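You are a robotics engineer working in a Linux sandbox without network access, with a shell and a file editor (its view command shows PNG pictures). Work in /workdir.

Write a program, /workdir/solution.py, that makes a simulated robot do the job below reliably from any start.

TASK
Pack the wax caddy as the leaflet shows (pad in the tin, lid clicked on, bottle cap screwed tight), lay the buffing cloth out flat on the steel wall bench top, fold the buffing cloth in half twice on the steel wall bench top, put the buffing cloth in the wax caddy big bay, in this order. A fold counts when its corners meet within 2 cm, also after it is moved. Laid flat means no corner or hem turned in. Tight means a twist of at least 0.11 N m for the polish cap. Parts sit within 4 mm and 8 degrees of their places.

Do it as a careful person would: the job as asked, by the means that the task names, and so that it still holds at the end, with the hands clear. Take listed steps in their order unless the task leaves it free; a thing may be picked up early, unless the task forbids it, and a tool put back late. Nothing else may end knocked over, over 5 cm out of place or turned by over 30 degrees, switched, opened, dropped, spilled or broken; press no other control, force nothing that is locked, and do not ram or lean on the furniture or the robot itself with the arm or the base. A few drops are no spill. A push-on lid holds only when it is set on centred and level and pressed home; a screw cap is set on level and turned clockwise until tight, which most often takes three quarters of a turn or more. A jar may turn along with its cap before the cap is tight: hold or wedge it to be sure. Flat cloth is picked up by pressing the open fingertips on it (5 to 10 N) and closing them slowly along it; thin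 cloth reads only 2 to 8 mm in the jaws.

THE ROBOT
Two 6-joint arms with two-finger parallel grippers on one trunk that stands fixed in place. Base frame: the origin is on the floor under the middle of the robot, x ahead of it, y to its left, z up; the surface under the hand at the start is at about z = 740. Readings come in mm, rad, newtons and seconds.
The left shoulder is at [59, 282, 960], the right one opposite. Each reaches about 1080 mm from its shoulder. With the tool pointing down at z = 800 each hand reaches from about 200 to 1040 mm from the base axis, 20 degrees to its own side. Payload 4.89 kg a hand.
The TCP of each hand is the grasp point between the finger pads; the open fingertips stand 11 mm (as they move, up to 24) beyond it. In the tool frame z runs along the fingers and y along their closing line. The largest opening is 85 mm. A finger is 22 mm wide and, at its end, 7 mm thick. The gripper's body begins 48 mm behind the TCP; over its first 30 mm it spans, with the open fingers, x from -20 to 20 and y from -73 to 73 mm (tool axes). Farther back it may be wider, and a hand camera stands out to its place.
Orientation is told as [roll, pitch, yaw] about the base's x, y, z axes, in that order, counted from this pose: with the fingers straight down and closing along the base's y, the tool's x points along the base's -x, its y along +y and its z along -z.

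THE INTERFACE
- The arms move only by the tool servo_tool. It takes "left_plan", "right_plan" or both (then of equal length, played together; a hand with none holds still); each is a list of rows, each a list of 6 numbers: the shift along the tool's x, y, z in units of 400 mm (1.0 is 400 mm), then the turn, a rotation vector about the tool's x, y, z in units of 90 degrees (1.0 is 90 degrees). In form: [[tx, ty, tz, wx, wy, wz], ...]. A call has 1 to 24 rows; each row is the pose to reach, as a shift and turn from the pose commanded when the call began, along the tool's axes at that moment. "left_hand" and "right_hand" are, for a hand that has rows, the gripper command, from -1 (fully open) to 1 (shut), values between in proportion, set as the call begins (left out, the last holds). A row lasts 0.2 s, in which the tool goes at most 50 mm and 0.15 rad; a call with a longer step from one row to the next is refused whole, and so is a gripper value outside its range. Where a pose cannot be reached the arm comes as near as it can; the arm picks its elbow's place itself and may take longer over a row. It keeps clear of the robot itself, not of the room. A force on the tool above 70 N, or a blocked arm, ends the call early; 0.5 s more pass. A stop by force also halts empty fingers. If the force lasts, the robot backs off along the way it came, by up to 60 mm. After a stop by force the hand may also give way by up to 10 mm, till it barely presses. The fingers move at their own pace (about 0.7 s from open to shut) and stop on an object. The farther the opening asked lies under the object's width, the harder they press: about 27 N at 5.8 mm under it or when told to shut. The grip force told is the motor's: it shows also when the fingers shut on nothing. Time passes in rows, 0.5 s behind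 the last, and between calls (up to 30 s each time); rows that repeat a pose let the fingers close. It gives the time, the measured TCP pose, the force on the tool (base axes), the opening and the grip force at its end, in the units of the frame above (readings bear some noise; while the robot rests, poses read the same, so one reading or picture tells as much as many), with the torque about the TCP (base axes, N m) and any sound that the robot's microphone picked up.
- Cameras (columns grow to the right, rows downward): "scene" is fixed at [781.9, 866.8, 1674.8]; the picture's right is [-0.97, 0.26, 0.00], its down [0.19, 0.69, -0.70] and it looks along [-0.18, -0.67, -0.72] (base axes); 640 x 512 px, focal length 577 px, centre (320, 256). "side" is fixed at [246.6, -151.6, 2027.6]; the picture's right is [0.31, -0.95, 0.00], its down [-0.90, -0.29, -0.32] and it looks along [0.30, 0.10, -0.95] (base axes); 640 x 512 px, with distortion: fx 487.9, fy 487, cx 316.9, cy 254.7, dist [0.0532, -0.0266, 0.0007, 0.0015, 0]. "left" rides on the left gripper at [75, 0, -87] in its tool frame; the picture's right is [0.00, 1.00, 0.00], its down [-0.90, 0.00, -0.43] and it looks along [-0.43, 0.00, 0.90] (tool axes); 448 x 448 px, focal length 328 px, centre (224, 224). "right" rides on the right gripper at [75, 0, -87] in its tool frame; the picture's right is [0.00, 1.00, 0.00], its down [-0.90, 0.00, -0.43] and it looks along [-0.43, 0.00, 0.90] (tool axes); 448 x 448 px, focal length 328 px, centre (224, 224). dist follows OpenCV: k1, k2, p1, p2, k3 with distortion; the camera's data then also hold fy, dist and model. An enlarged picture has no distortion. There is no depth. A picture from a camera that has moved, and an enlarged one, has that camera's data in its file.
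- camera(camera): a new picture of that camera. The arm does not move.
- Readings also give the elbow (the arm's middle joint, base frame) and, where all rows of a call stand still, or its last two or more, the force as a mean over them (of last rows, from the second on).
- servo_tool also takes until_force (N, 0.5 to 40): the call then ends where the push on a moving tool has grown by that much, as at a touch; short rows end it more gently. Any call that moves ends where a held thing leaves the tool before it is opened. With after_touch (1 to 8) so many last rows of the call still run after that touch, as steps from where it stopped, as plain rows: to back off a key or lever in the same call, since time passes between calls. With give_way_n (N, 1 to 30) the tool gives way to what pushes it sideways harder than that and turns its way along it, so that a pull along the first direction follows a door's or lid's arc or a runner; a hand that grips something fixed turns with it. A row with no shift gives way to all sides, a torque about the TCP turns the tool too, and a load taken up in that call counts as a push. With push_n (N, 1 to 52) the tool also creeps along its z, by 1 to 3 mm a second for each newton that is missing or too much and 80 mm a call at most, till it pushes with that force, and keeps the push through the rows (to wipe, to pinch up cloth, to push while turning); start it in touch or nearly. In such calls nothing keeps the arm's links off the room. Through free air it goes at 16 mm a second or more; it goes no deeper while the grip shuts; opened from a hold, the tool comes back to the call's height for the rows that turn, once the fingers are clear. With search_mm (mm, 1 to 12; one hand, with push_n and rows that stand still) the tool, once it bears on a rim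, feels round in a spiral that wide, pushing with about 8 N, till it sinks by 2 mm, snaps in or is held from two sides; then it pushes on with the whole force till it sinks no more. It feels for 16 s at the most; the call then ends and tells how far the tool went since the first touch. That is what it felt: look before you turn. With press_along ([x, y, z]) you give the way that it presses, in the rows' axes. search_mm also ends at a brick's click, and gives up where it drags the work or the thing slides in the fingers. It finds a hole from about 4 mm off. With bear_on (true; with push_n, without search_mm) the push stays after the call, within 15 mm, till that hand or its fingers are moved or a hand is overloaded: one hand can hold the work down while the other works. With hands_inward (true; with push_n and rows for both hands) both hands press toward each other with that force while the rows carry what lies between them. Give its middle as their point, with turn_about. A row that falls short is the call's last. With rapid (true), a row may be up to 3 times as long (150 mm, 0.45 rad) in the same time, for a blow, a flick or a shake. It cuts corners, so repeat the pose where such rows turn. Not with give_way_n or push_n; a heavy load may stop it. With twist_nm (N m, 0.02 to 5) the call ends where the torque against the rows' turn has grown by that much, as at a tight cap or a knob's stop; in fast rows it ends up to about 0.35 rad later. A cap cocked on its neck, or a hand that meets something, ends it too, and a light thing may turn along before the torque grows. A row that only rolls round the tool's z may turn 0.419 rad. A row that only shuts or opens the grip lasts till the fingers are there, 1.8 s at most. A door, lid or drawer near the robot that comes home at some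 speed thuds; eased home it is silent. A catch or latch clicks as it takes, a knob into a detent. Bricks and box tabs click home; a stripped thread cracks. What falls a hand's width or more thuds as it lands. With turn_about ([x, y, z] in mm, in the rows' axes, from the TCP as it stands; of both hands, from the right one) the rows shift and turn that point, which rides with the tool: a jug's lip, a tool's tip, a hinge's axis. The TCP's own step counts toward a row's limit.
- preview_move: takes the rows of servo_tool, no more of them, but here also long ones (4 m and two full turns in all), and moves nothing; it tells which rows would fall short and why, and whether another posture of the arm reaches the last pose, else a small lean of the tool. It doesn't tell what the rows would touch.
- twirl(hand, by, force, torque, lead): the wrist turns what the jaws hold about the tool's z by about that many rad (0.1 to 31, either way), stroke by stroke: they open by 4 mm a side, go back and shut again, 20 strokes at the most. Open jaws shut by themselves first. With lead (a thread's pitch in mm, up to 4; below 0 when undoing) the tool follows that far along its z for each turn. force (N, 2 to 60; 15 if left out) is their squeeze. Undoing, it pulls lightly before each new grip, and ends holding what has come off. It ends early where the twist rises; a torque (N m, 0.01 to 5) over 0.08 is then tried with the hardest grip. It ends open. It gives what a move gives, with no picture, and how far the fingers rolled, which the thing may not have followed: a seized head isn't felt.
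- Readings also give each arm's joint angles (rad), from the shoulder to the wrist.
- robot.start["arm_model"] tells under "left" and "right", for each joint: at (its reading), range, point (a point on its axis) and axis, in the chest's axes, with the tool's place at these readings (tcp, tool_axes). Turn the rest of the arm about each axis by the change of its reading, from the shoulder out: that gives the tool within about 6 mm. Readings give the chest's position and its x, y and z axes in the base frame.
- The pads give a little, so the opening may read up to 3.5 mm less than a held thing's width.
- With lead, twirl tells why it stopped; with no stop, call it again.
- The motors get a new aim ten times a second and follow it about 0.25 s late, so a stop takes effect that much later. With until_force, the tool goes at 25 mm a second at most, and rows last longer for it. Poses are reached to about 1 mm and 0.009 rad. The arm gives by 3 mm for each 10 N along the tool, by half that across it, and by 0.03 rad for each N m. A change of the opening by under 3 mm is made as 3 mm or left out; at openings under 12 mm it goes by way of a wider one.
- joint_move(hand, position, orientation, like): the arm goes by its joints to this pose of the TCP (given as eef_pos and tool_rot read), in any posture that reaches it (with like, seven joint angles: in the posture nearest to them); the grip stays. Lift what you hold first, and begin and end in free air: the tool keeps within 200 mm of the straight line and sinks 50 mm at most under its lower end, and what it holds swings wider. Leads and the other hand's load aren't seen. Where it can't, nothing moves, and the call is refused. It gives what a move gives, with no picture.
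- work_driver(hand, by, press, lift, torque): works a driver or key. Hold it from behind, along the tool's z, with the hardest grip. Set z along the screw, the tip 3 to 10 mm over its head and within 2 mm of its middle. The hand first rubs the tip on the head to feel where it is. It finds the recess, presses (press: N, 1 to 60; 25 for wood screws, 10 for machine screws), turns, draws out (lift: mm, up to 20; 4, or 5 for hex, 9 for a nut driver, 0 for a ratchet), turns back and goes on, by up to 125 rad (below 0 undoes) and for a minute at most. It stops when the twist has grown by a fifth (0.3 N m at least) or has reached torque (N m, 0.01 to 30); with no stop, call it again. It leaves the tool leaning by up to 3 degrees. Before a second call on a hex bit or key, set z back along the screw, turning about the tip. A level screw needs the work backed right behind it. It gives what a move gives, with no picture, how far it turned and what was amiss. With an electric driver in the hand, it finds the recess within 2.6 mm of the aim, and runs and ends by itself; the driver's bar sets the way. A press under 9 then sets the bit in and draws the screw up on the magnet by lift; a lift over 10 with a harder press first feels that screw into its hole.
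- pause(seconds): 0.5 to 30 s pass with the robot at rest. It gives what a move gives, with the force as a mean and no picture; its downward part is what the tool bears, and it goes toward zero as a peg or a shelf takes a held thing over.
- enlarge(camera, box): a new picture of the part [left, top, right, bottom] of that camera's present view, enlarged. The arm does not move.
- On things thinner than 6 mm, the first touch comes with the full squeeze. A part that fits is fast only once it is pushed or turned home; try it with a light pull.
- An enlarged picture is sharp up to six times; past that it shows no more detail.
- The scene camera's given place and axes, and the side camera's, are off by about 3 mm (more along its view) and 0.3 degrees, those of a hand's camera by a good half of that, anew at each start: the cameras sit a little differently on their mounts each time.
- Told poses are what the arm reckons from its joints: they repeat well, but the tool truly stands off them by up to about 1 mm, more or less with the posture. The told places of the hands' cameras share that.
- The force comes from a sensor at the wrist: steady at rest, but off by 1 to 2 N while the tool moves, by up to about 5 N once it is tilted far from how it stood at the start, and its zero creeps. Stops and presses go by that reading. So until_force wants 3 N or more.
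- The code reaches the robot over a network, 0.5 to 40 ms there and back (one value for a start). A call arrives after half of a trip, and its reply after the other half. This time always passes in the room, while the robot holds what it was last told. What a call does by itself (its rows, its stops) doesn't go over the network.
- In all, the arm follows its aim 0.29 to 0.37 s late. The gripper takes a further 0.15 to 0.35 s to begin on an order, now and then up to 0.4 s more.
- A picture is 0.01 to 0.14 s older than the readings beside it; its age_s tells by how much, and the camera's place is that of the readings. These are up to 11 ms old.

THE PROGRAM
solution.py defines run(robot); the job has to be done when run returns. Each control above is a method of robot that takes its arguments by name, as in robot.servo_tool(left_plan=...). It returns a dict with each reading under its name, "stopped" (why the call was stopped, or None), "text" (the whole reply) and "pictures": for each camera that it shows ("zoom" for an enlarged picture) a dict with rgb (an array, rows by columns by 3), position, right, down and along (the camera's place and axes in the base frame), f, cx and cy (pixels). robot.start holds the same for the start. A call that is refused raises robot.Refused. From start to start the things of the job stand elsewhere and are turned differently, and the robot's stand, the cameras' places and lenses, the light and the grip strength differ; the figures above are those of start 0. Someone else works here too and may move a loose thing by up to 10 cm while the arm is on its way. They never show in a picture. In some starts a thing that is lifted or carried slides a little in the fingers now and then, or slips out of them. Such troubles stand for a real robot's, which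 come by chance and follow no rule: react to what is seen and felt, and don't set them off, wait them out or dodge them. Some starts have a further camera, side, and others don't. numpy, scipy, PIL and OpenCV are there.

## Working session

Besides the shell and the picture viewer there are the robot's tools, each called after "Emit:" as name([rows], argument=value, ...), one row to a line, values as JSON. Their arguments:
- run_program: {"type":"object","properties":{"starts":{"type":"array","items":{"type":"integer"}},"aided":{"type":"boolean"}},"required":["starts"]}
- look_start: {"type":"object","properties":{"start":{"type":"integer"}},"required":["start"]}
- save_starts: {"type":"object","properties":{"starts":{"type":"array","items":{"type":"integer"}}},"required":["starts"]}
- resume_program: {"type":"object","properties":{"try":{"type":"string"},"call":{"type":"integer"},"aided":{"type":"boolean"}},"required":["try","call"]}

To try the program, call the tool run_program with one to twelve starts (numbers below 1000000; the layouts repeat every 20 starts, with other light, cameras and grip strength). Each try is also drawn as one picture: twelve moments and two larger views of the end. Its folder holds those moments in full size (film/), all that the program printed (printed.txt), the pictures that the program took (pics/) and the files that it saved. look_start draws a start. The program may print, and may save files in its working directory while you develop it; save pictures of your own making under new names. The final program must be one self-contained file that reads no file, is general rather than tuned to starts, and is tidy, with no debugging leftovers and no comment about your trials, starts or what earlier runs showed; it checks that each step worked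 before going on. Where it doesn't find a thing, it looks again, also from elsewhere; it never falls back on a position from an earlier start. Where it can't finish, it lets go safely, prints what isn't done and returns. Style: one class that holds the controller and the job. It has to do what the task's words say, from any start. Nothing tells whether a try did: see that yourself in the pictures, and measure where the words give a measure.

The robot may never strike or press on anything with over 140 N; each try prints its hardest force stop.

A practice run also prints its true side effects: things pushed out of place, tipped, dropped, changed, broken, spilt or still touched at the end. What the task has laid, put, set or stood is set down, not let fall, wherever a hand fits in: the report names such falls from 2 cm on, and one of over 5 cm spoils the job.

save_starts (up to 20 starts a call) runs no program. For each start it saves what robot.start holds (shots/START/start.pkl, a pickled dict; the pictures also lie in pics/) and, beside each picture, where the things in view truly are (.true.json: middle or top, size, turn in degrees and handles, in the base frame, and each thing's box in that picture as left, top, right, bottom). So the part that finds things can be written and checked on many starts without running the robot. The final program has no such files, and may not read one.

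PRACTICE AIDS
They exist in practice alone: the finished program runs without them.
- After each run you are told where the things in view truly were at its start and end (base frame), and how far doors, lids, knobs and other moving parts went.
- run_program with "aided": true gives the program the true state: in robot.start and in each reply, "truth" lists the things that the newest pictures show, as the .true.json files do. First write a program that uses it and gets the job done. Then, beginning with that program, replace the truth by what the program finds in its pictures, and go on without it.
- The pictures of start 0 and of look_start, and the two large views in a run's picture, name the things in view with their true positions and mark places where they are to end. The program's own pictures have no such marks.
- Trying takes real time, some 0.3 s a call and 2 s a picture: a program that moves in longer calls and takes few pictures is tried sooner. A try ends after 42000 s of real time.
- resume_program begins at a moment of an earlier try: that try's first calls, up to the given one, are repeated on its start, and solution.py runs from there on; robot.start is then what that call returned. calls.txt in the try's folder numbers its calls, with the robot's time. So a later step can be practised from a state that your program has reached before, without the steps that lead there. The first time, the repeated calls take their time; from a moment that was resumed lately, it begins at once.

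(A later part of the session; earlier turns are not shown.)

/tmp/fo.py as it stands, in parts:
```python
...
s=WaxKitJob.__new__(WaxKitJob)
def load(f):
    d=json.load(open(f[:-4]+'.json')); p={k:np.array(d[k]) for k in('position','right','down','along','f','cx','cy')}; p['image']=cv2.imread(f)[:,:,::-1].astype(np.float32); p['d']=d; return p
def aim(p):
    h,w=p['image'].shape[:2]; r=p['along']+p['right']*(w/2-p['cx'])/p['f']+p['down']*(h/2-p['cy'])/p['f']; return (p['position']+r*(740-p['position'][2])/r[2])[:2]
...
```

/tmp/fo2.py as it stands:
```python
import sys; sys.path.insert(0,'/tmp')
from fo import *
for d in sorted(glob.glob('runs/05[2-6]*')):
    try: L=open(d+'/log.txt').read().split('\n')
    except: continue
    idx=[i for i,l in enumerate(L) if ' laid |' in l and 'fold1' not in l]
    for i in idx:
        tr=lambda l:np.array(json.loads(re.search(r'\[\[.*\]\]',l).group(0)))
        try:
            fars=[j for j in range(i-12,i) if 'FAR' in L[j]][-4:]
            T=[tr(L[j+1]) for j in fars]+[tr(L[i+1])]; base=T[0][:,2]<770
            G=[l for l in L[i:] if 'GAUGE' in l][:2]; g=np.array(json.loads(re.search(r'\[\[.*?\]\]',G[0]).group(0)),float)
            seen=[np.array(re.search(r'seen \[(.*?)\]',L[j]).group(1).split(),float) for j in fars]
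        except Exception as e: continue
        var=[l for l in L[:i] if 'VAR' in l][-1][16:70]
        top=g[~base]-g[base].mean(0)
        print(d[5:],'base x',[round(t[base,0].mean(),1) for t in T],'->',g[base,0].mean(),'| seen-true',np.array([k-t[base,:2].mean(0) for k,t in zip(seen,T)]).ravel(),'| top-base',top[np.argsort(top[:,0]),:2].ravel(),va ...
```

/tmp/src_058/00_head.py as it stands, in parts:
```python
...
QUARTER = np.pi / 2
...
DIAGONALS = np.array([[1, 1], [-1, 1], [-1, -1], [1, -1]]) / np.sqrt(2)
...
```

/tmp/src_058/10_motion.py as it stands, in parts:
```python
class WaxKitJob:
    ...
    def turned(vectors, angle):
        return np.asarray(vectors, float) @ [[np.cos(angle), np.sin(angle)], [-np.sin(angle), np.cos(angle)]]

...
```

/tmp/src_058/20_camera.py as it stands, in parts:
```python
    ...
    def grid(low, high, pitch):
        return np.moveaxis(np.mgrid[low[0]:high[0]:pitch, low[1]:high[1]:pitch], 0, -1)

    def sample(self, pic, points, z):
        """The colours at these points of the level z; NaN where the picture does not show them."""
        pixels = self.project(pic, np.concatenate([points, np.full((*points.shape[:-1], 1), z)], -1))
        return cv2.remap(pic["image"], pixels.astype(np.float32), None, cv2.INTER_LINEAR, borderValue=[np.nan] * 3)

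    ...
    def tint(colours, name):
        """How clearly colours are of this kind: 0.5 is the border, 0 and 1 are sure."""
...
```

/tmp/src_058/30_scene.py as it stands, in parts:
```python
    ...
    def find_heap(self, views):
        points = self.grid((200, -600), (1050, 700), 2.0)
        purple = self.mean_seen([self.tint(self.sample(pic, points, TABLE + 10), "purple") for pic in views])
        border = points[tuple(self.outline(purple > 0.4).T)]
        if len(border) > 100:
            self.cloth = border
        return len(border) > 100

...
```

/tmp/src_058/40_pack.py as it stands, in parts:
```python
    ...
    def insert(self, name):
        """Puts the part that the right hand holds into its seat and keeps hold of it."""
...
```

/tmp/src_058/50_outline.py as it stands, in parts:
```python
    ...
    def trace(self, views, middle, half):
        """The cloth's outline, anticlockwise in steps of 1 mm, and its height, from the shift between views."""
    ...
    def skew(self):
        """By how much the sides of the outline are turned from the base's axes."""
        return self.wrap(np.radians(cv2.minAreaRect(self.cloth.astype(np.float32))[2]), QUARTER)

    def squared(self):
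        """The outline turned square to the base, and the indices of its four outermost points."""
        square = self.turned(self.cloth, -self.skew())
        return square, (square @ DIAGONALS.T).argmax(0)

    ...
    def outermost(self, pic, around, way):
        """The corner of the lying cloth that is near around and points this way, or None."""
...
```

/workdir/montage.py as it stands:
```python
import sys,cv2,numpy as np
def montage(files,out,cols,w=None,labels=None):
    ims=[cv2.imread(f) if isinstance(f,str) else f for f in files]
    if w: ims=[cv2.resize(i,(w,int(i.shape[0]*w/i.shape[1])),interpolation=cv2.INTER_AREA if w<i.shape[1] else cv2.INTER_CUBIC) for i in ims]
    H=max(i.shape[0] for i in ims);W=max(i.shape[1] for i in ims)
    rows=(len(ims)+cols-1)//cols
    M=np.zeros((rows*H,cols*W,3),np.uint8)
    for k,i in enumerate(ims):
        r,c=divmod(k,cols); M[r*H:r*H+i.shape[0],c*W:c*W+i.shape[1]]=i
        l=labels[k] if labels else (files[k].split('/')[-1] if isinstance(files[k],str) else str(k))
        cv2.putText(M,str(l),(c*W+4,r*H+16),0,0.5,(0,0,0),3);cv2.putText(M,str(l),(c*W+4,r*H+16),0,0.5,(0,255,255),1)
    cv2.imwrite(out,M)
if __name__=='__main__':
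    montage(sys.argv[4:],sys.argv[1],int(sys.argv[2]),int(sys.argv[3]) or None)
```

```bash
cd /workdir; python3 /tmp/fo2.py 2>&1 | cut -c1-260; python3 /tmp/fo.py
```

```text
056_start100 base x [np.float64(637.0), np.float64(631.0), np.float64(632.0), np.float64(633.0), np.float64(632.5)] -> 634.0 | seen-true [-2.6 -0.2 -1.4  1.7 -2.3  2.5 -2.5  2.6] | top-base [-3.  2.  5. -4.] 
056_start101 base x [np.float64(638.0), np.float64(632.0), np.float64(632.0), np.float64(632.0), np.float64(634.0)] -> 634.5 | seen-true [-2.4  1.9 -4.   3.1 -4.6  3.2 -4.5  2.6] | top-base [-4.5  1.5  0.5 -2.5] 
056_start102 base x [np.float64(644.5), np.float64(640.5), np.float64(641.5), np.float64(641.5), np.float64(641.5)] -> 642.0 | seen-true [-2.2  0.6 -1.6  2.5 -1.1  2.4 -1.7  2.5] | top-base [-8.   6.5  5.   1.5] 
056_start103 base x [np.float64(643.0), np.float64(634.5), np.float64(634.5), np.float64(634.5), np.float64(633.0)] -> 634.0 | seen-true [ 6.  -0.8  2.  -1.5 -0.7 -0.7  1.5 -2.7] | top-base [-5.   2.5  8.  -4.5] 
056_start104 base x [np.float64(614.5), np.float64(611.0), np.float64(611.5), np.float64(611.5), np.float64(611.5)] -> 612.5 | seen-true [-1.4 -0.5 -2.7  1.2 -2.4  0.6 -2.3  0. ] | top-base [-9.5  5.5  2.5  1.5] 
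056_start105 base x [np.float64(642.0), np.float64(634.0), np.float64(634.0), np.float64(634.0), np.float64(627.0)] -> 626.5 | seen-true [10.4  0.   3.8  0.9  2.5  0.3  1.2  0.4] | top-base [ 5.5 -2.  13.5 -5. ] 
056_start107 base x [np.float64(645.0), np.float64(636.0), np.float64(636.0), np.float64(636.0), np.float64(632.0)] -> 629.5 | seen-true [13.4 -0.5  5.   0.4  3.   0.5  1.7 -0.1] | top-base [ 7.5 -1.5 13.5 -4.5] 
056_start110 base x [np.float64(602.5), np.float64(595.5), np.float64(595.5), np.float64(596.5), np.float64(597.5)] -> 596.5 | seen-true [12.9 -4.3  3.2 -3.1  1.2 -3.7  1.7 -3.6] | top-base [  2.5  -4.5  14.5 -10.5] 
056_start111 base x [np.float64(625.0), np.float64(619.5), np.float64(619.5), np.float64(619.5), np.float64(619.5)] -> 623.0 | seen-true [-4.3  7.5 -3.6  7.5 -4.9  9.  -4.8  9.1] | top-base [-12.  11.   3.   4.] 
153 strip far [678.6 124.6] near [384.  123.9] hinge [682.1 -24.8]
    seen None tips [416.6 103.3 823.3] cam [364.2 178.8 920.7]
    seen [635.4 122.9] tips [500.9 101.5 882.6] cam [491.4 177.2 992.7]
    seen None tips [562.3 101.1 851.9] cam [596.2 175.  958.3]
    seen [634.3 123.8] tips [595.4 100.8 802.2] cam [649.5 174.7 899.9]
154 strip far [642.9  92.5] near [344.8  94.6] hinge [643.6 -56.2]
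    seen None tips [314.3  73.7 823.5] cam [261.5 149.2 920.7]
    seen [539.  107.4] tips [404.6  78.9 882.4] cam [389.5 153.5 992.6]
    seen None tips [467.2  81.3 851.4] cam [497.4 157.9 957. ]
    seen [536.5 107.6] tips [500.1  82.7 802.8] cam [551.1 159.5 899.9]
155 strip far [679.1 125.8] near [380.3 120.9] hinge [680.5 -24.3]
    seen None tips [417.5 101.4 823.3] cam [365.2 177.1 920.6]
    seen [643.2 116.7] tips [515.1  95.  882.1] cam [507.1 170.1 992.7]
    seen None tips [569.9  94.6 851.5] cam [604.3 169.2 957.3]
    seen [640.4 116.9] tips [603.1  94.4 802.7] cam [659.  167.2 900.2]
156 strip far [652.7 119.9] near [353.2 120.6] hinge [656.2 -30.9]
    seen None tips [330.5 100.3 823.8] cam [277.9 175.8 921.1]
    seen [556.2 113.9] tips [428.9  93.9 881.5] cam [420.3 169.1 992. ]
    seen None tips [483.5  93.7 851.8] cam [518.3 167.7 957.9]
    seen [556.5 113.5] tips [517.2  91.3 801.7] cam [573.9 163.6 899.1]
159 strip far [676.1 121.4] near [378.  121.4] hinge [675.4 -23.8]
    seen None tips [349.1 100.1 823.3] cam [295.7 175.  920.6]
    seen [568.  115.2] tips [440.7  93.4 882.2] cam [432.7 168.5 992.8]
    seen [566.1 115.5] tips [496.1  92.2 851.3] cam [531.4 166.  957.3]
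    seen [565.6 115.6] tips [527.3  92.1 802.7] cam [583.1 165.  900.2]
160 strip far [678.1 127.7] near [380.7 123.5] hinge [684.4 -24.5]
    seen None tips [416.2 102.3 824.1] cam [363.2 177.5 921.4]
    seen [634.1 126.3] tips [500.6 101.2 882.4] cam [490.1 176.2 992.9]
    seen None tips [562.8 101.9 852.2] cam [595.1 177.3 958.1]
    seen [633.9 126.2] tips [596.4 101.6 801.9] cam [650.1 175.7 899.7]
161 strip far [679.8 123. ] near [383.8 125.8] hinge [681.9 -24.3]
    seen None tips [419.3 104.7 822.7] cam [367.  180.4 920. ]
    seen [642.5 118. ] tips [510.2  97.8 882.4] cam [501.5 172.8 993. ]
    seen None tips [569.5  96.4 851. ] cam [606.  169.7 956.9]
    seen [639.8 117.7] tips [602.7  94.5 802.6] cam [658.7 167.5 899.9]
162 strip far [674.7 130. ] near [382.2 127.2] hinge [684.5 -19.4]
    seen None tips [414.3 106.6 823.2] cam [361.2 181.7 920.5]
    seen [630.2 117.1] tips [499.7  99.2 881.7] cam [492.1 175.1 991.8]
    seen None tips [557.3  96.6 852.1] cam [593.8 170.1 958. ]
    seen [630.7 116.8] tips [592.3  95.1 801.8] cam [649.5 167.2 899.1]
163 strip far [677.5 128.5] near [383.6 127.1] hinge [678.9 -19.5]
    seen None tips [414.9 106.3 823.5] cam [361.9 181.3 921. ]
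    seen [634.7 130. ] tips [501.1 105.9 882.7] cam [489.9 181.3 992.8]
    seen None tips [562.9 106.7 851.8] cam [594.6 181.6 958.2]
    seen [636.8 126.9] tips [598.2 104.2 801.9] cam [652.2 178.1 899.6]
158 strip far [675.4 128.5] near [386.4 126.4] hinge [682.4 -20.2]
    seen None tips [377.5 105.  823.1] cam [324.3 180.1 920.4]
    seen [591.3 132.4] tips [459.1 106.4 882.7] cam [447.5 181.5 993. ]
    seen None tips [519.1 108.6 851.3] cam [550.9 183.8 957.5]
    seen [596.  126.6] tips [559.  102.9 802.4] cam [612.5 177.3 900. ]
```

```bash
cd /workdir; F=""; for st in 153 155 161 163 158 160; do F="$F $(ls runs/058_start$st/pics/*zoom.png | tail -10 | head -7 | tr '\n' ' ')"; done; python3 montage.py m1.png 7 270 $F
```

```text
(no output)
```

View /workdir/m1.png

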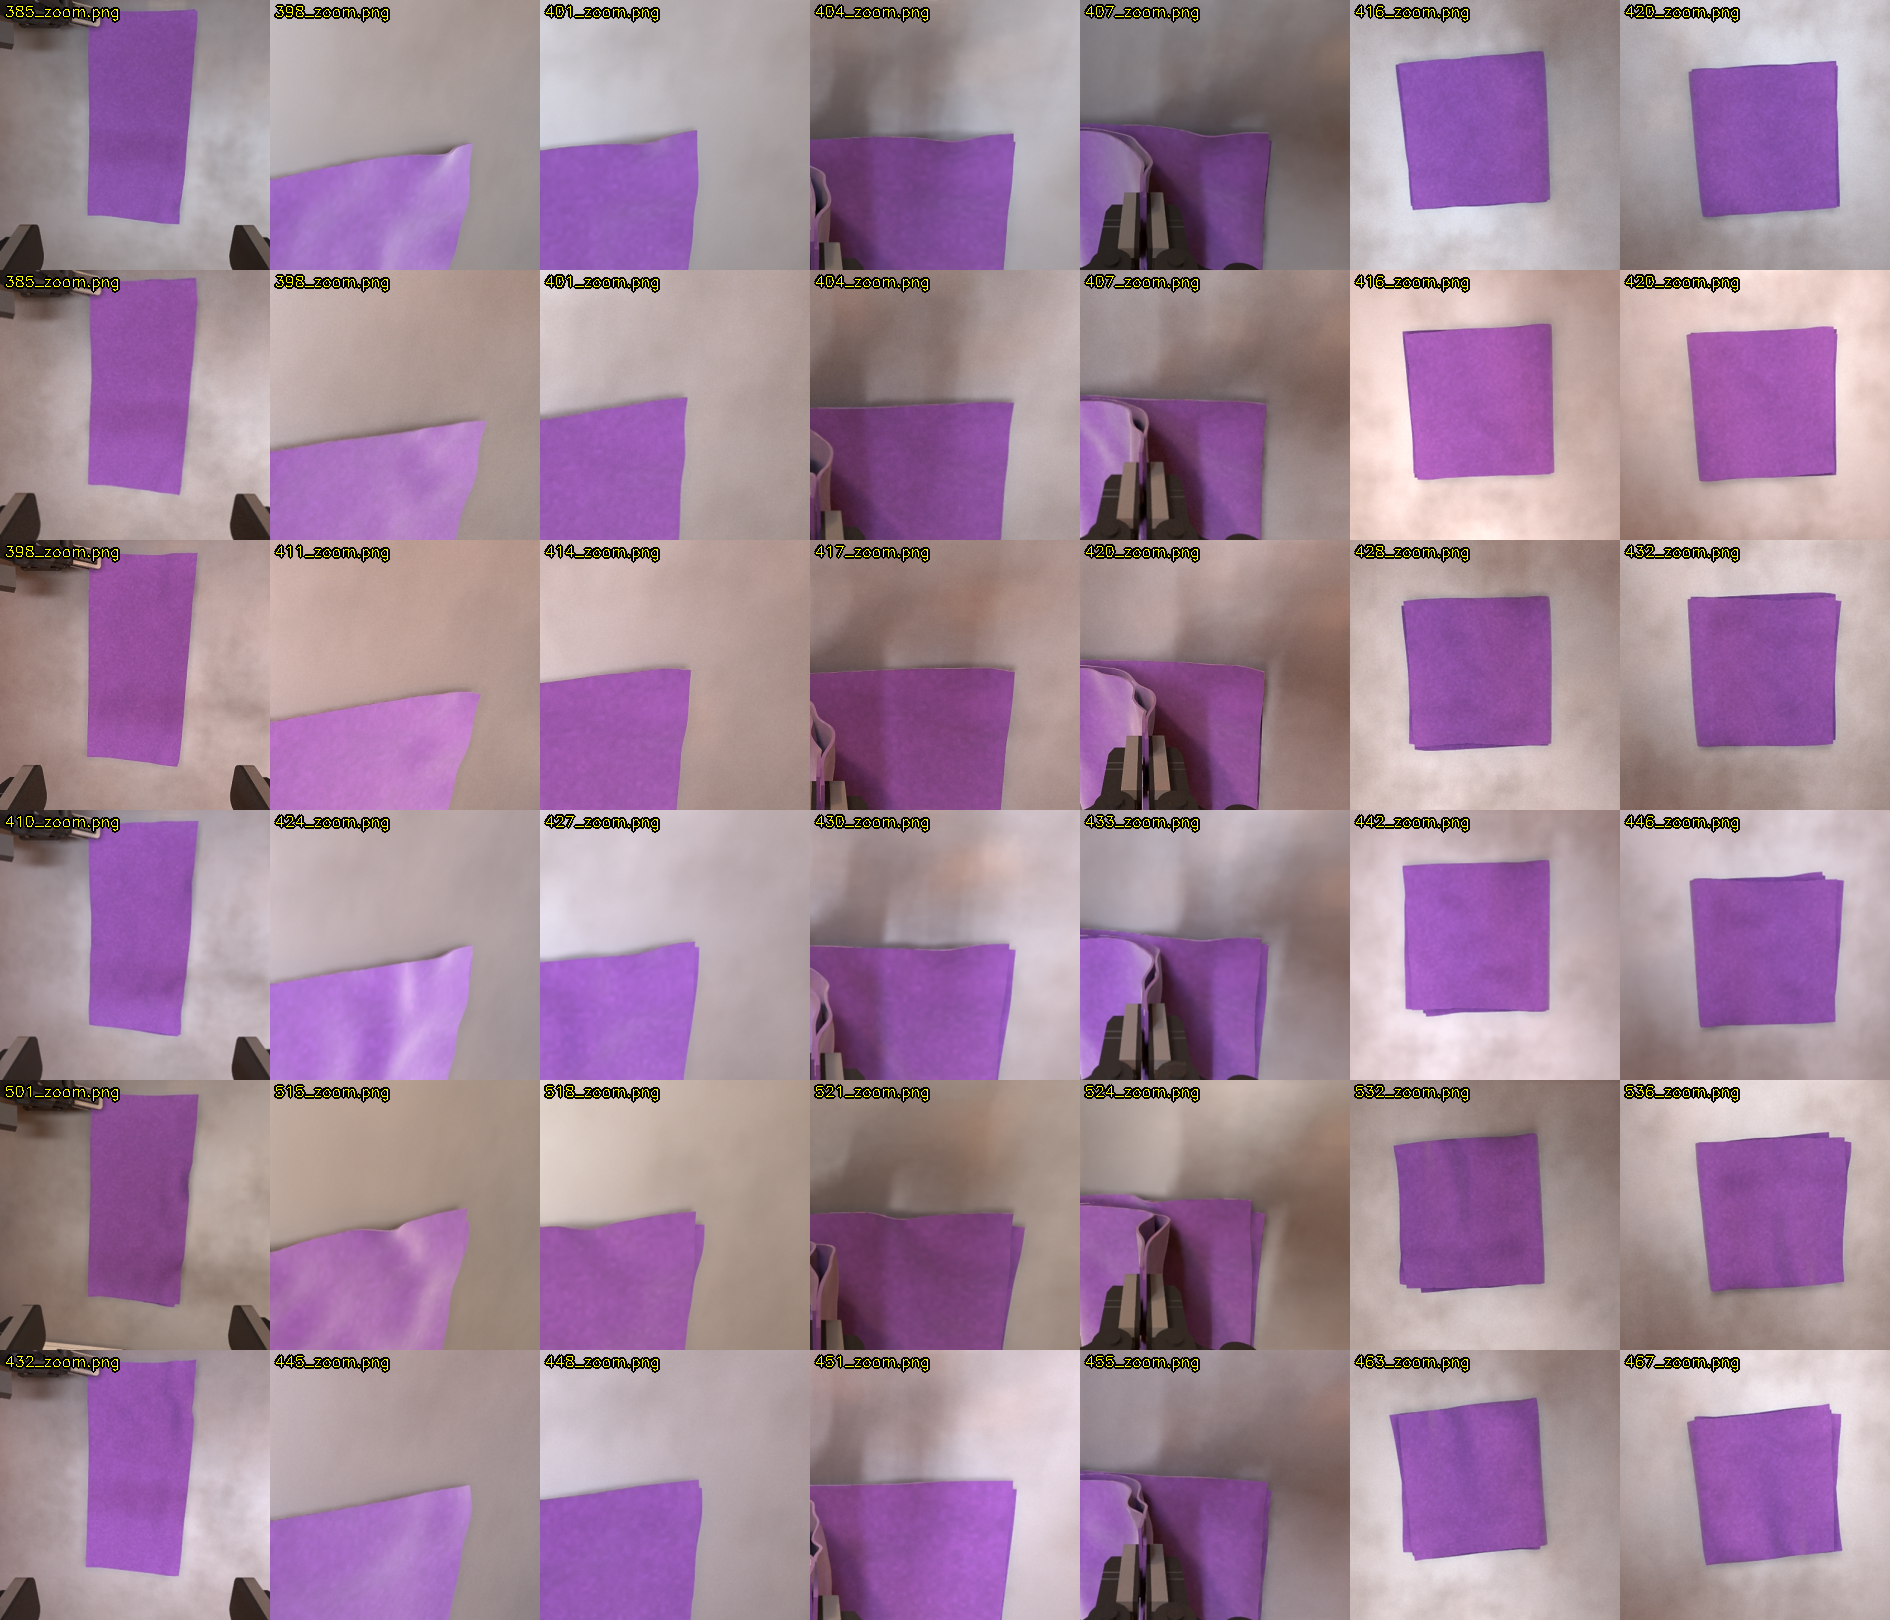

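```bash
cd /workdir; cat > /tmp/fo3.py <<'E'
import sys; sys.path.insert(0,'/tmp')
from fo import *
tiles=[]
runs=[('058',x) for x in (153,154,155,156,159,161,162,160,163,158)]
for r,st in runs:
    Z=sorted(glob.glob(f'runs/{r}_start{st}/pics/*zoom.png'))[-10:]
    p=load(Z[4]); a=aim(p); seen=s.outermost(p,a,DIAGONALS[0])
    row=[]
    for f,z in ((Z[4],742),(Z[5],744),(Z[6],744)):
        p=load(f); pts=s.grid(seen-45,seen+35,0.4)
        im=np.nan_to_num(s.sample(p,pts,z)); im=np.clip(im*1.2,0,255).astype(np.uint8).transpose(1,0,2)[::-1,:,::-1].copy()
        for k in range(-40,40,10):
            c=int((45+k)/.4); cv2.line(im,(c,0),(c,6),(0,255,255),1); c=int((35-k)/.4); cv2.line(im,(0,c),(6,c),(0,255,255),1)
        cv2.circle(im,(int(45/.4),int(35/.4)),2,(0,255,0),-1); cv2.putText(im,str(st),(10,25),0,.6,(0,255,255),2); row.append(im[:200,:200])
    tiles.append(np.vstack(row))
cv2.imwrite('m1.png',np.hstack(tiles))
E
python3 /tmp/fo3.py
```

```text
(no output)
```

View /workdir/m1.png

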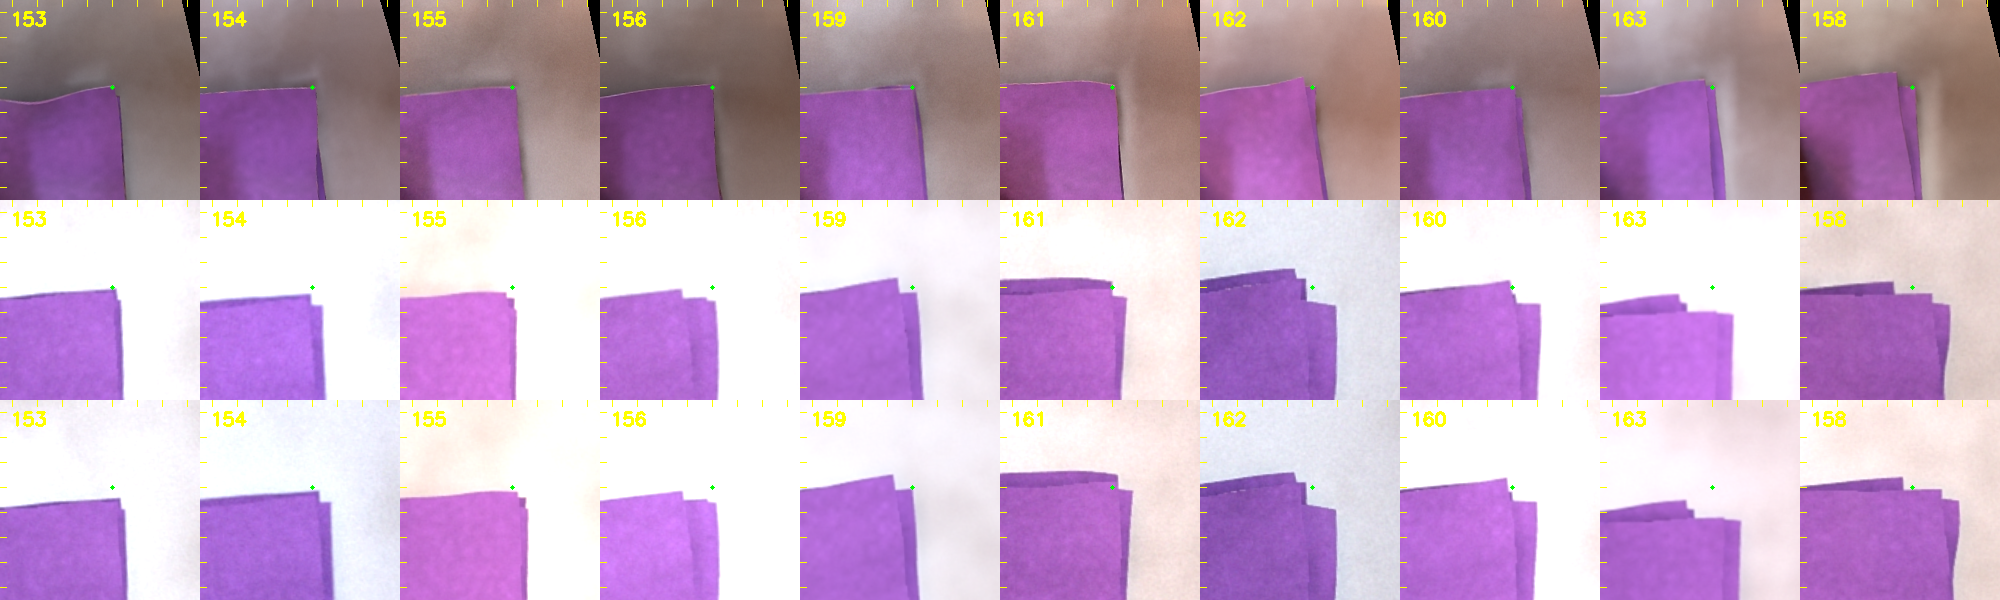

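```bash
cd /workdir; cat > /tmp/fo4.py <<'E'
import sys; sys.path.insert(0,'/tmp')
from fo import *
tiles=[]
runs=[('058',x) for x in (153,154,155,156,159,161,162,160,163,158)]
for r,st in runs:
    Z=sorted(glob.glob(f'runs/{r}_start{st}/pics/*zoom.png'))[-10:]
    row=[]
    for f,z,way in ((Z[5],744,0),(Z[6],744,0),(Z[8],748,1),(Z[9],748,1)):
        p=load(f); s.find_heap([p]); c=s.trace([p],aim(p),140)[0]; s.cloth=c; sk=s.skew()
        sq,t=s.squared(); mx=s.turned(sq,-way*QUARTER); near=mx[np.linalg.norm(mx-mx[(mx@DIAGONALS[0]).argmax()],axis=1)<40].max(0)
        pts=s.turned(s.grid(near-45,near+15,0.3),sk+way*QUARTER)
        im=np.nan_to_num(s.sample(p,pts,z)); m=s.tint(im,'purple')>.9; med=np.median(im[m],0); im=np.clip((im-med)*2.2+(150,70,170),0,255).astype(np.uint8).transpose(1,0,2)[::-1,:,::-1].copy()
        for k in range(-40,20,10):
            c=int((45+k)/.3); cv2.line(im,(c,0),(c,6),(0,0,255),1); c=int((15-k)/.3); cv2.line(im,(0,c),(6,c),(0,0,255),1)
        cv2.putText(im,str(st),(10,25),0,.6,(0,0,255),2); row.append(im[:200,:200])
    tiles.append(np.vstack(row))
cv2.imwrite('m1.png',np.hstack(tiles))
E
python3 /tmp/fo4.py
```

```text
(no output)
```

View /workdir/m1.png

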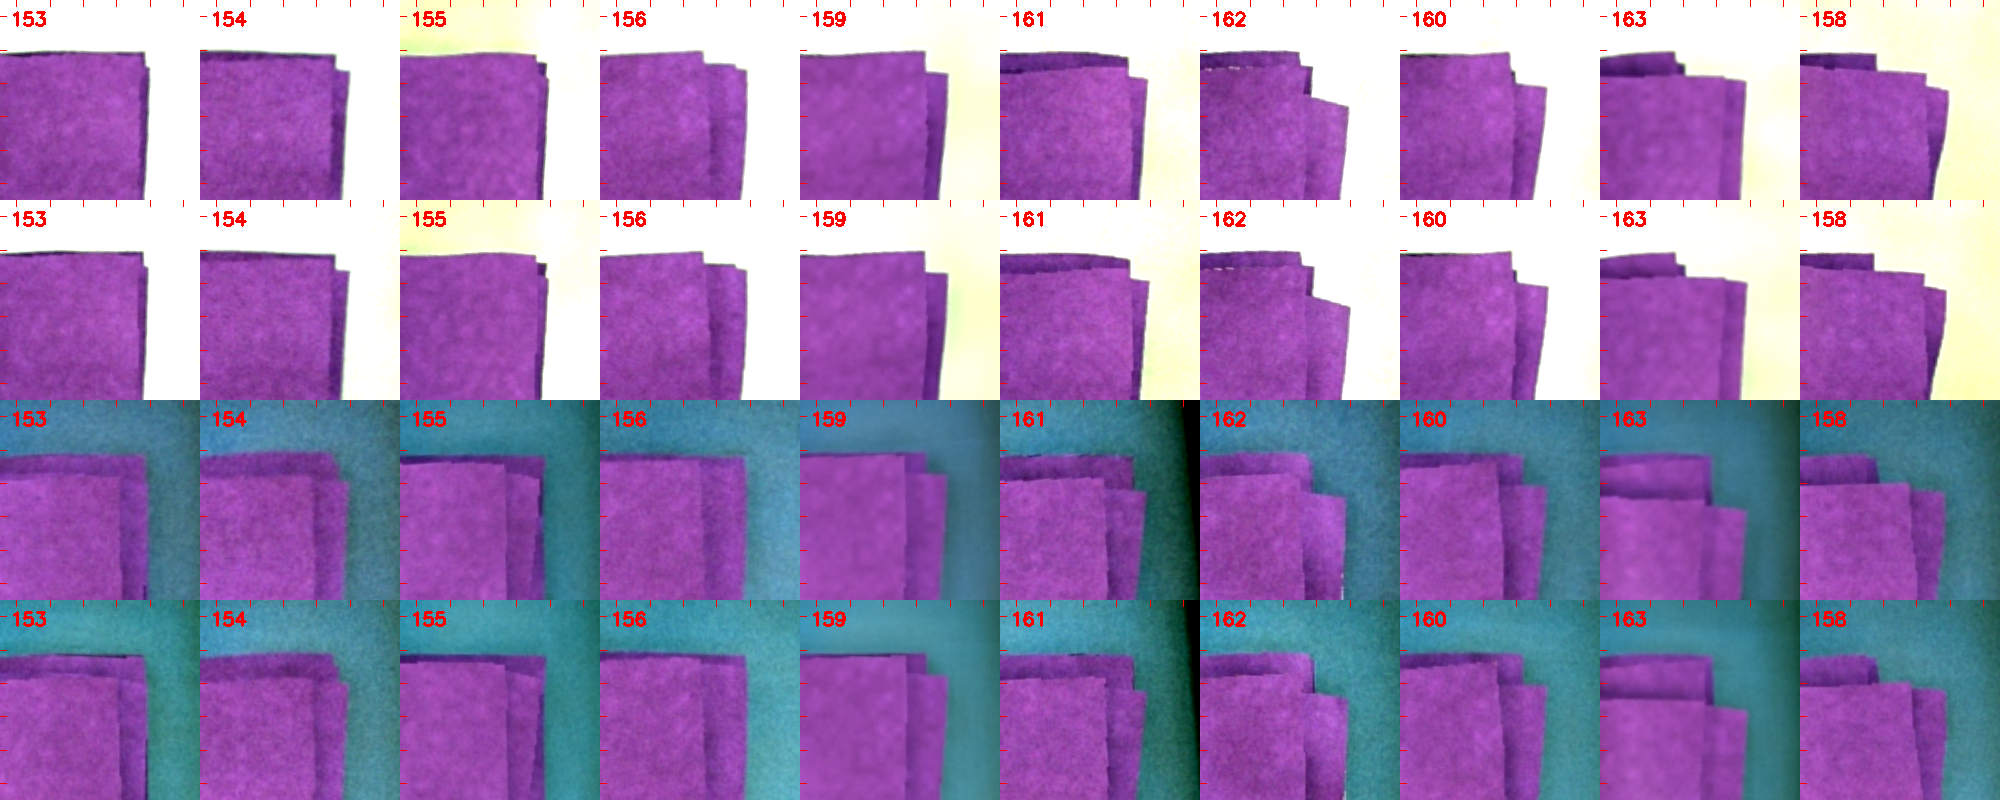

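```bash
cd /workdir; grep -H measures runs/058_*/printed.txt | cut -d/ -f2- ; for d in runs/056_*; do echo $d; grep -h "FAR expected" $d/log.txt | tail -4 | head -1 | cut -c1-150;  grep -h "STRIP" $d/log.txt | tail -1 | cut -c1-170; grep -h "GAUGE" $d/log.txt | tail -2 | cut -c1-260; done; sed -n 1,84p src/dev.py | grep -n "gauged" -A8
```

```text
058_start153/printed.txt:The folded cloth measures 150 by 153 mm.
058_start154/printed.txt:The folded cloth measures 152 by 152 mm.
058_start155/printed.txt:The folded cloth measures 151 by 152 mm.
058_start156/printed.txt:The folded cloth measures 152 by 154 mm.
058_start158/printed.txt:The folded cloth measures 157 by 154 mm.
058_start159/printed.txt:The folded cloth measures 153 by 154 mm.
058_start160/printed.txt:The folded cloth measures 154 by 152 mm.
058_start161/printed.txt:The folded cloth measures 153 by 155 mm.
058_start162/printed.txt:The folded cloth measures 156 by 155 mm.
058_start163/printed.txt:The folded cloth measures 155 by 155 mm.
runs/056_start100
[3447 542.2] FAR expected [637.9 127. ] seen [634.4 119.3] tips [415.5 104.2 823.4]
[3263 524.4] STRIP heel [384.4 -24.6] near [387.2 125.3] far [677.9 123.9] hinge [683.5 -26. ]
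[3675 569.3] GAUGE p81 size [154.1 152.2] spread 13 [[633, 123, 741], [635, 117, 741], [631, 122, 751], [639, 116, 750]] mid [[562.5, 118.1], [489.8, 37.7], [570.5, -32.1], [639.2, 44.5]] diff [-1.2  2.7]
[4048 601.6] GAUGE p84 size [156.1 156.4] spread 9 [[613, -308, 746], [615, -311, 745], [616, -313, 752], [619, -305, 750]] mid [[687.2, -309.0], [612.4, -384.2], [694.4, -457.5], [761.5, -380.4]] diff [-1.9  2.5]
runs/056_start101
[3498 541.0] FAR expected [636.3 124.8] seen [635.6 119.9] tips [414.6 101.9 823.4]
[3312 524.0] STRIP heel [384.2 -25.6] near [385.6 123.6] far [676.3 122.9] hinge [681.9 -24.9]
[3750 567.8] GAUGE p86 size [150.7 152.9] spread 11 [[635, 116, 741], [630, 119, 750], [635, 115, 749], [634, 119, 744]] mid [[561.4, 116.4], [490.3, 38.6], [569.4, -32.6], [638.8, 45.1]] diff [-2.4  1.1]
[4085 597.2] GAUGE p89 size [153.  153.5] spread 13 [[567, -307, 745], [570, -316, 754], [573, -306, 754], [569, -307, 747]] mid [[644.1, -307.7], [569.0, -381.7], [643.5, -453.2], [712.6, -386.2]] diff [-2.4  1.5]
runs/056_start102
[3510 542.7] FAR expected [638.8 133.4] seen [642.3 130.6] tips [417.1 110.8 822.5]
[3319 525.4] STRIP heel [383.2 -16.1] near [381.8 131.7] far [678.8 133.8] hinge [681.6 -17.5]
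[3738 569.7] GAUGE p86 size [153.6 156.7] spread 15 [[641, 133, 741], [643, 128, 741], [634, 137, 749], [647, 132, 743]] mid [[573.0, 133.8], [498.6, 55.1], [576.3, -18.2], [649.1, 59.9]] diff [-2.5 -4.6]
[4037 598.5] GAUGE p89 size [154.5 155.4] spread 17 [[616, -248, 746], [616, -248, 745], [619, -259, 757], [620, -246, 750]] mid [[691.0, -245.0], [617.7, -323.1], [694.3, -389.5], [764.3, -321.7]] diff [-2.7 -4.8]
runs/056_start103
[3662 574.4] FAR expected [638.5 126.2] seen [649.  112.2] tips [416.5 103.7 822.7]
[3414 556.5] STRIP heel [382.9 -24.8] near [382.9 125.1] far [678.5 126.5] hinge [684.1 -22.7]
[3933 601.7] GAUGE p89 size [153.  153.4] spread 15 [[633, 115, 743], [635, 112, 741], [629, 116, 749], [642, 109, 745]] mid [[566.8, 111.0], [494.2, 33.0], [571.1, -39.0], [640.2, 37.8]] diff [ 1.8 -2.3]
[4224 631.4] GAUGE p92 size [152.9 155.5] spread 17 [[582, -296, 747], [584, -296, 745], [582, -308, 754], [589, -293, 751]] mid [[656.8, -301.4], [577.5, -371.3], [655.1, -446.5], [728.0, -378.9]] diff [ 1.9 -2.1]
runs/056_start104
[3385 532.3] FAR expected [609.6 127.7] seen [613.1 127. ] tips [388.1 105.1 823.2]
[3158 513.1] STRIP heel [381.7 -21.2] near [383.1 126.6] far [681.5 126.6] hinge [684.3 -24.7]
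[3621 559.9] GAUGE p82 size [150.9 154.6] spread 13 [[612, 128, 742], [613, 125, 741], [603, 132, 746], [615, 128, 744]] mid [[542.5, 126.9], [469.9, 49.0], [547.3, -22.4], [617.9, 54.2]] diff [ 2.7 -1.3]
[3959 590.2] GAUGE p85 size [154.1 151.8] spread 10 [[536, -241, 746], [538, -242, 745], [532, -249, 750], [536, -241, 748]] mid [[611.0, -246.2], [529.0, -314.4], [605.0, -393.0], [677.0, -322.2]] diff [ 3.2 -1.3]
runs/056_start105
[3504 559.0] FAR expected [637.7 131.5] seen [652.4 121. ] tips [415.2 108.6 823.6]
[3290 540.9] STRIP heel [382.1 -22. ] near [379.3 130. ] far [677.7 130. ] hinge [682.6 -18.5]
[3757 586.0] GAUGE p84 size [154.  153.7] spread 15 [[626, 123, 742], [632, 122, 748], [640, 119, 742], [627, 125, 743]] mid [[563.3, 116.3], [497.6, 29.2], [581.6, -35.4], [645.9, 48.8]] diff [-1.9  0.7]
[4066 616.2] GAUGE p87 size [159.6 155.7] spread 15 [[613, -304, 746], [624, -312, 752], [624, -299, 748], [616, -304, 748]] mid [[691.5, -299.5], [617.2, -377.4], [690.8, -447.7], [766.5, -378.8]] diff [-2.1  1.7]
runs/056_start106
runs/056_start107
[3738 613.5] FAR expected [642.3 127.7] seen [658.4 116.5] tips [420.2 105.2 823. ]
[3480 595.1] STRIP heel [383.2 -24.4] near [382.5 126.2] far [682.3 126.2] hinge [684.4 -22.3]
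[4020 641.6] GAUGE p113 size [154.9 154.7] spread 15 [[629, 118, 743], [637, 119, 750], [643, 116, 743], [630, 123, 746]] mid [[564.2, 112.8], [501.0, 26.2], [584.2, -37.1], [648.0, 48.4]] diff [-1.9  1.4]
[4305 673.2] GAUGE p116 size [157.7 156.7] spread 13 [[654, -364, 748], [660, -370, 753], [662, -358, 749], [653, -364, 750]] mid [[728.6, -354.0], [657.6, -436.2], [739.5, -500.4], [807.5, -428.5]] diff [-2.2  1.7]
runs/056_start108
runs/056_start109
runs/056_start110
[3774 656.9] FAR expected [602.8 128.2] seen [615.4 121.2] tips [381.1 105.2 823.5]
[3516 636.8] STRIP heel [383.  -24.6] near [384.4 126. ] far [683.5 126. ] hinge [686.3 -23.9]
[4033 685.1] GAUGE p93 size [157.2 158.9] spread 20 [[595, 128, 747], [598, 125, 741], [599, 122, 747], [611, 116, 744]] mid [[533.5, 121.6], [460.0, 37.6], [540.9, -33.6], [610.0, 46.8]] diff [-5.2  4.8]
[4290 717.1] GAUGE p96 size [161.2 160.3] spread 20 [[515, -301, 751], [514, -302, 745], [523, -306, 750], [531, -293, 751]] mid [[593.7, -303.6], [511.0, -376.5], [586.4, -452.0], [663.9, -389.0]] diff [-4.6  5.4]
runs/056_start111
[3303 519.3] FAR expected [624.9 129.4] seen [620.7 128. ] tips [402.9 106.2 822.9]
[3133 501.9] STRIP heel [384.7 -23.5] near [384.7 127.1] far [676.8 125.7] hinge [682.4 -22.8]
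[3508 546.4] GAUGE p78 size [152.5 154.2] spread 25 [[619, 125, 741], [627, 109, 741], [611, 128, 745], [626, 121, 743]] mid [[554.3, 119.4], [484.8, 35.7], [569.8, -32.3], [633.3, 47.9]] diff [ 2.6 -3.5]
[3839 576.2] GAUGE p81 size [155.1 156.6] spread 16 [[573, -405, 746], [577, -404, 745], [572, -415, 750], [577, -400, 749]] mid [[650.7, -402.8], [570.5, -475.8], [651.2, -552.0], [724.0, -480.2]] diff [ 2.6 -4.3]
47:    def gauged(s,middles,sizes):
48-        if not s.truth('buffing cloth'): s.scene()
49-        O=s.own()
50-        if O is None: s.log('GAUGE',np.mean(sizes,0)); return
51-        s.log('GAUGE p%d'%(s.n-1),'size',np.mean(sizes,0),'spread %.0f'%np.linalg.norm(O-O[:,None],axis=2).max(),O.astype(int).tolist(),'mid',np.mean(middles,0).round(1).tolist(),'diff',np.mean(middles[0]-middles[1],0))
52-    SWING=False; LIMIT=4000; fresh=-1
53-    def report(s):
54-        if not s.truth('buffing cloth') or s.fresh!=s.state['t']: s.scene()
55-        if not s.truth('buffing cloth') and s.robot.start.get('truth') is not None: s.note(s.robot.camera(camera='right'))
```

```bash
cd /workdir; cat > /tmp/fo5.py <<'E'
import sys; sys.path.insert(0,'/tmp')
from fo import *
def find(p):
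    a=aim(p); pts=s.grid(a-150,a+110,0.7); t=np.nan_to_num(s.tint(s.sample(p,pts,742),'purple')); m=cv2.blur(t,(3,3))>.5
    P=pts[m]; c=P[(P@DIAGONALS[0]).argmax()]
    def ex(k,off):
        sel=np.abs(P[:,1-k]-(c[1-k]-off))<5; return P[sel,k].max() if sel.any() else np.nan
    d=P@DIAGONALS[0]; cap=P[d>d.max()-9].mean(0)+6*DIAGONALS[0]
    return c,np.degrees((ex(0,50)-ex(0,15))/35),np.degrees((ex(1,15)-ex(1,45))/30),cap-c
def notch(f):
    p=load(f); s.find_heap([p]); s.cloth=s.trace([p],aim(p),140)[0]; sq,t=s.squared()
    px,py=(sq[(sq@w).argmax()] for w in ((1,.25),(.25,1)))
    return px-py,np.ptp(sq,axis=0),np.degrees(s.skew())
for d in sorted(glob.glob('runs/05[3-8]*')):
    Z=sorted(glob.glob(d+'/pics/*zoom.png'),key=lambda f:int(f.split('/')[-1].split('_')[0]))
    pr=open(d+'/printed.txt').read() if glob.glob(d+'/printed.txt') else ''
    if 'job is done' not in pr or len(Z)<10: continue
    Z=Z[-10:]
    try:
        R=[find(load(f)) for f in Z[1:5]]; N=[notch(f) for f in Z[5:7]]
    except Exception as e: print(d,e); continue
    print(d[5:],'x',np.array([r[0][0] for r in R])-R[3][0][0],'far hem',np.array([r[1] for r in R]),'open hem',np.array([r[2] for r in R]),'cap',R[3][3],'| notch',N[0][0],N[1][0],'size',(N[0][1]+N[1][1])/2,'skew %.1f'%((N[0][2]+N[1][2])/2))
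E
python3 /tmp/fo5.py
```

```text
058_start153 x [ 6.5 -0.3 -0.5  0. ] far hem [4.6 5.7 4.6 4.6] open hem [-2.7  6.7  6.7  8. ] cap [ 1.7 -1.4] | notch [ 3.7 -6. ] [ 4.  -5.8] size [149.9 152.5] skew 3.9
058_start154 x [6.6 1.8 1.4 0. ] far hem [1.1 2.3 6.9 8. ] open hem [2.7 4.  4.  4. ] cap [ 0.7 -0.5] | notch [ 6.4 -6.6] [ 5.9 -6.7] size [152.1 152. ] skew 5.6
058_start155 x [14.5  2.1  0.8  0. ] far hem [-1.1  4.6  5.7  5.7] open hem [0.  5.3 6.7 6.7] cap [ 0.8 -0.5] | notch [ 4.7 -6.6] [ 4.6 -4.1] size [150.7 152.7] skew 2.7
058_start156 x [12.3 -0.3 -0.2  0. ] far hem [-3.4  5.7  6.9  8. ] open hem [0.  6.7 6.7 6.7] cap [ 0.8 -0.5] | notch [14.5 -7.2] [15.3 -7.9] size [151.5 153.7] skew 4.0
058_start158 x [ 0.9 -5.4  0.3  0. ] far hem [-5.7  0.   2.3  3.4] open hem [5.3 9.4 6.7 6.7] cap [-2.4  2.9] | notch [ 23.9 -12.3] [ 23.3 -12.9] size [156.3 154.4] skew 4.4
058_start159 x [15.7  3.   0.5  0. ] far hem [-8.   4.6  4.6  5.7] open hem [0.  5.3 5.3 5.3] cap [ 1.6 -1.3] | notch [ 8.8 -8.5] [ 9.9 -9.4] size [152.9 153.9] skew 7.7
058_start160 x [ 6.8  0.2 -0.   0. ] far hem [2.3 5.7 5.7 5.7] open hem [1.3 5.3 5.3 5.3] cap [ 2.1 -1.7] | notch [ 13.8 -13.1] [ 12.5 -11.7] size [154.4 152.5] skew 5.2
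058_start161 x [10.9  2.7  0.5  0. ] far hem [-5.7  1.1  2.3  4.6] open hem [-1.3  2.7  2.7  1.3] cap [ 0.3 -0. ] | notch [ 7.8 -8.3] [ 7.9 -8.5] size [153.2 155.4] skew 0.9
058_start162 x [ 8.8 -1.2 -0.4  0. ] far hem [ 6.9 10.3  9.2  8. ] open hem [0.  9.4 9.4 9.4] cap [-0.5  1.2] | notch [ 16.  -17.5] [ 17.  -18.6] size [156.6 155.1] skew 6.0
058_start163 x [ 3.8 -1.4  0.1  0. ] far hem [1.1 4.6 4.6 4.6] open hem [ 6.7  9.4 10.7 10.7] cap [0.2 0.4] | notch [ 23.9 -10.7] [ 24.  -10.9] size [155.4 155. ] skew 2.1
```

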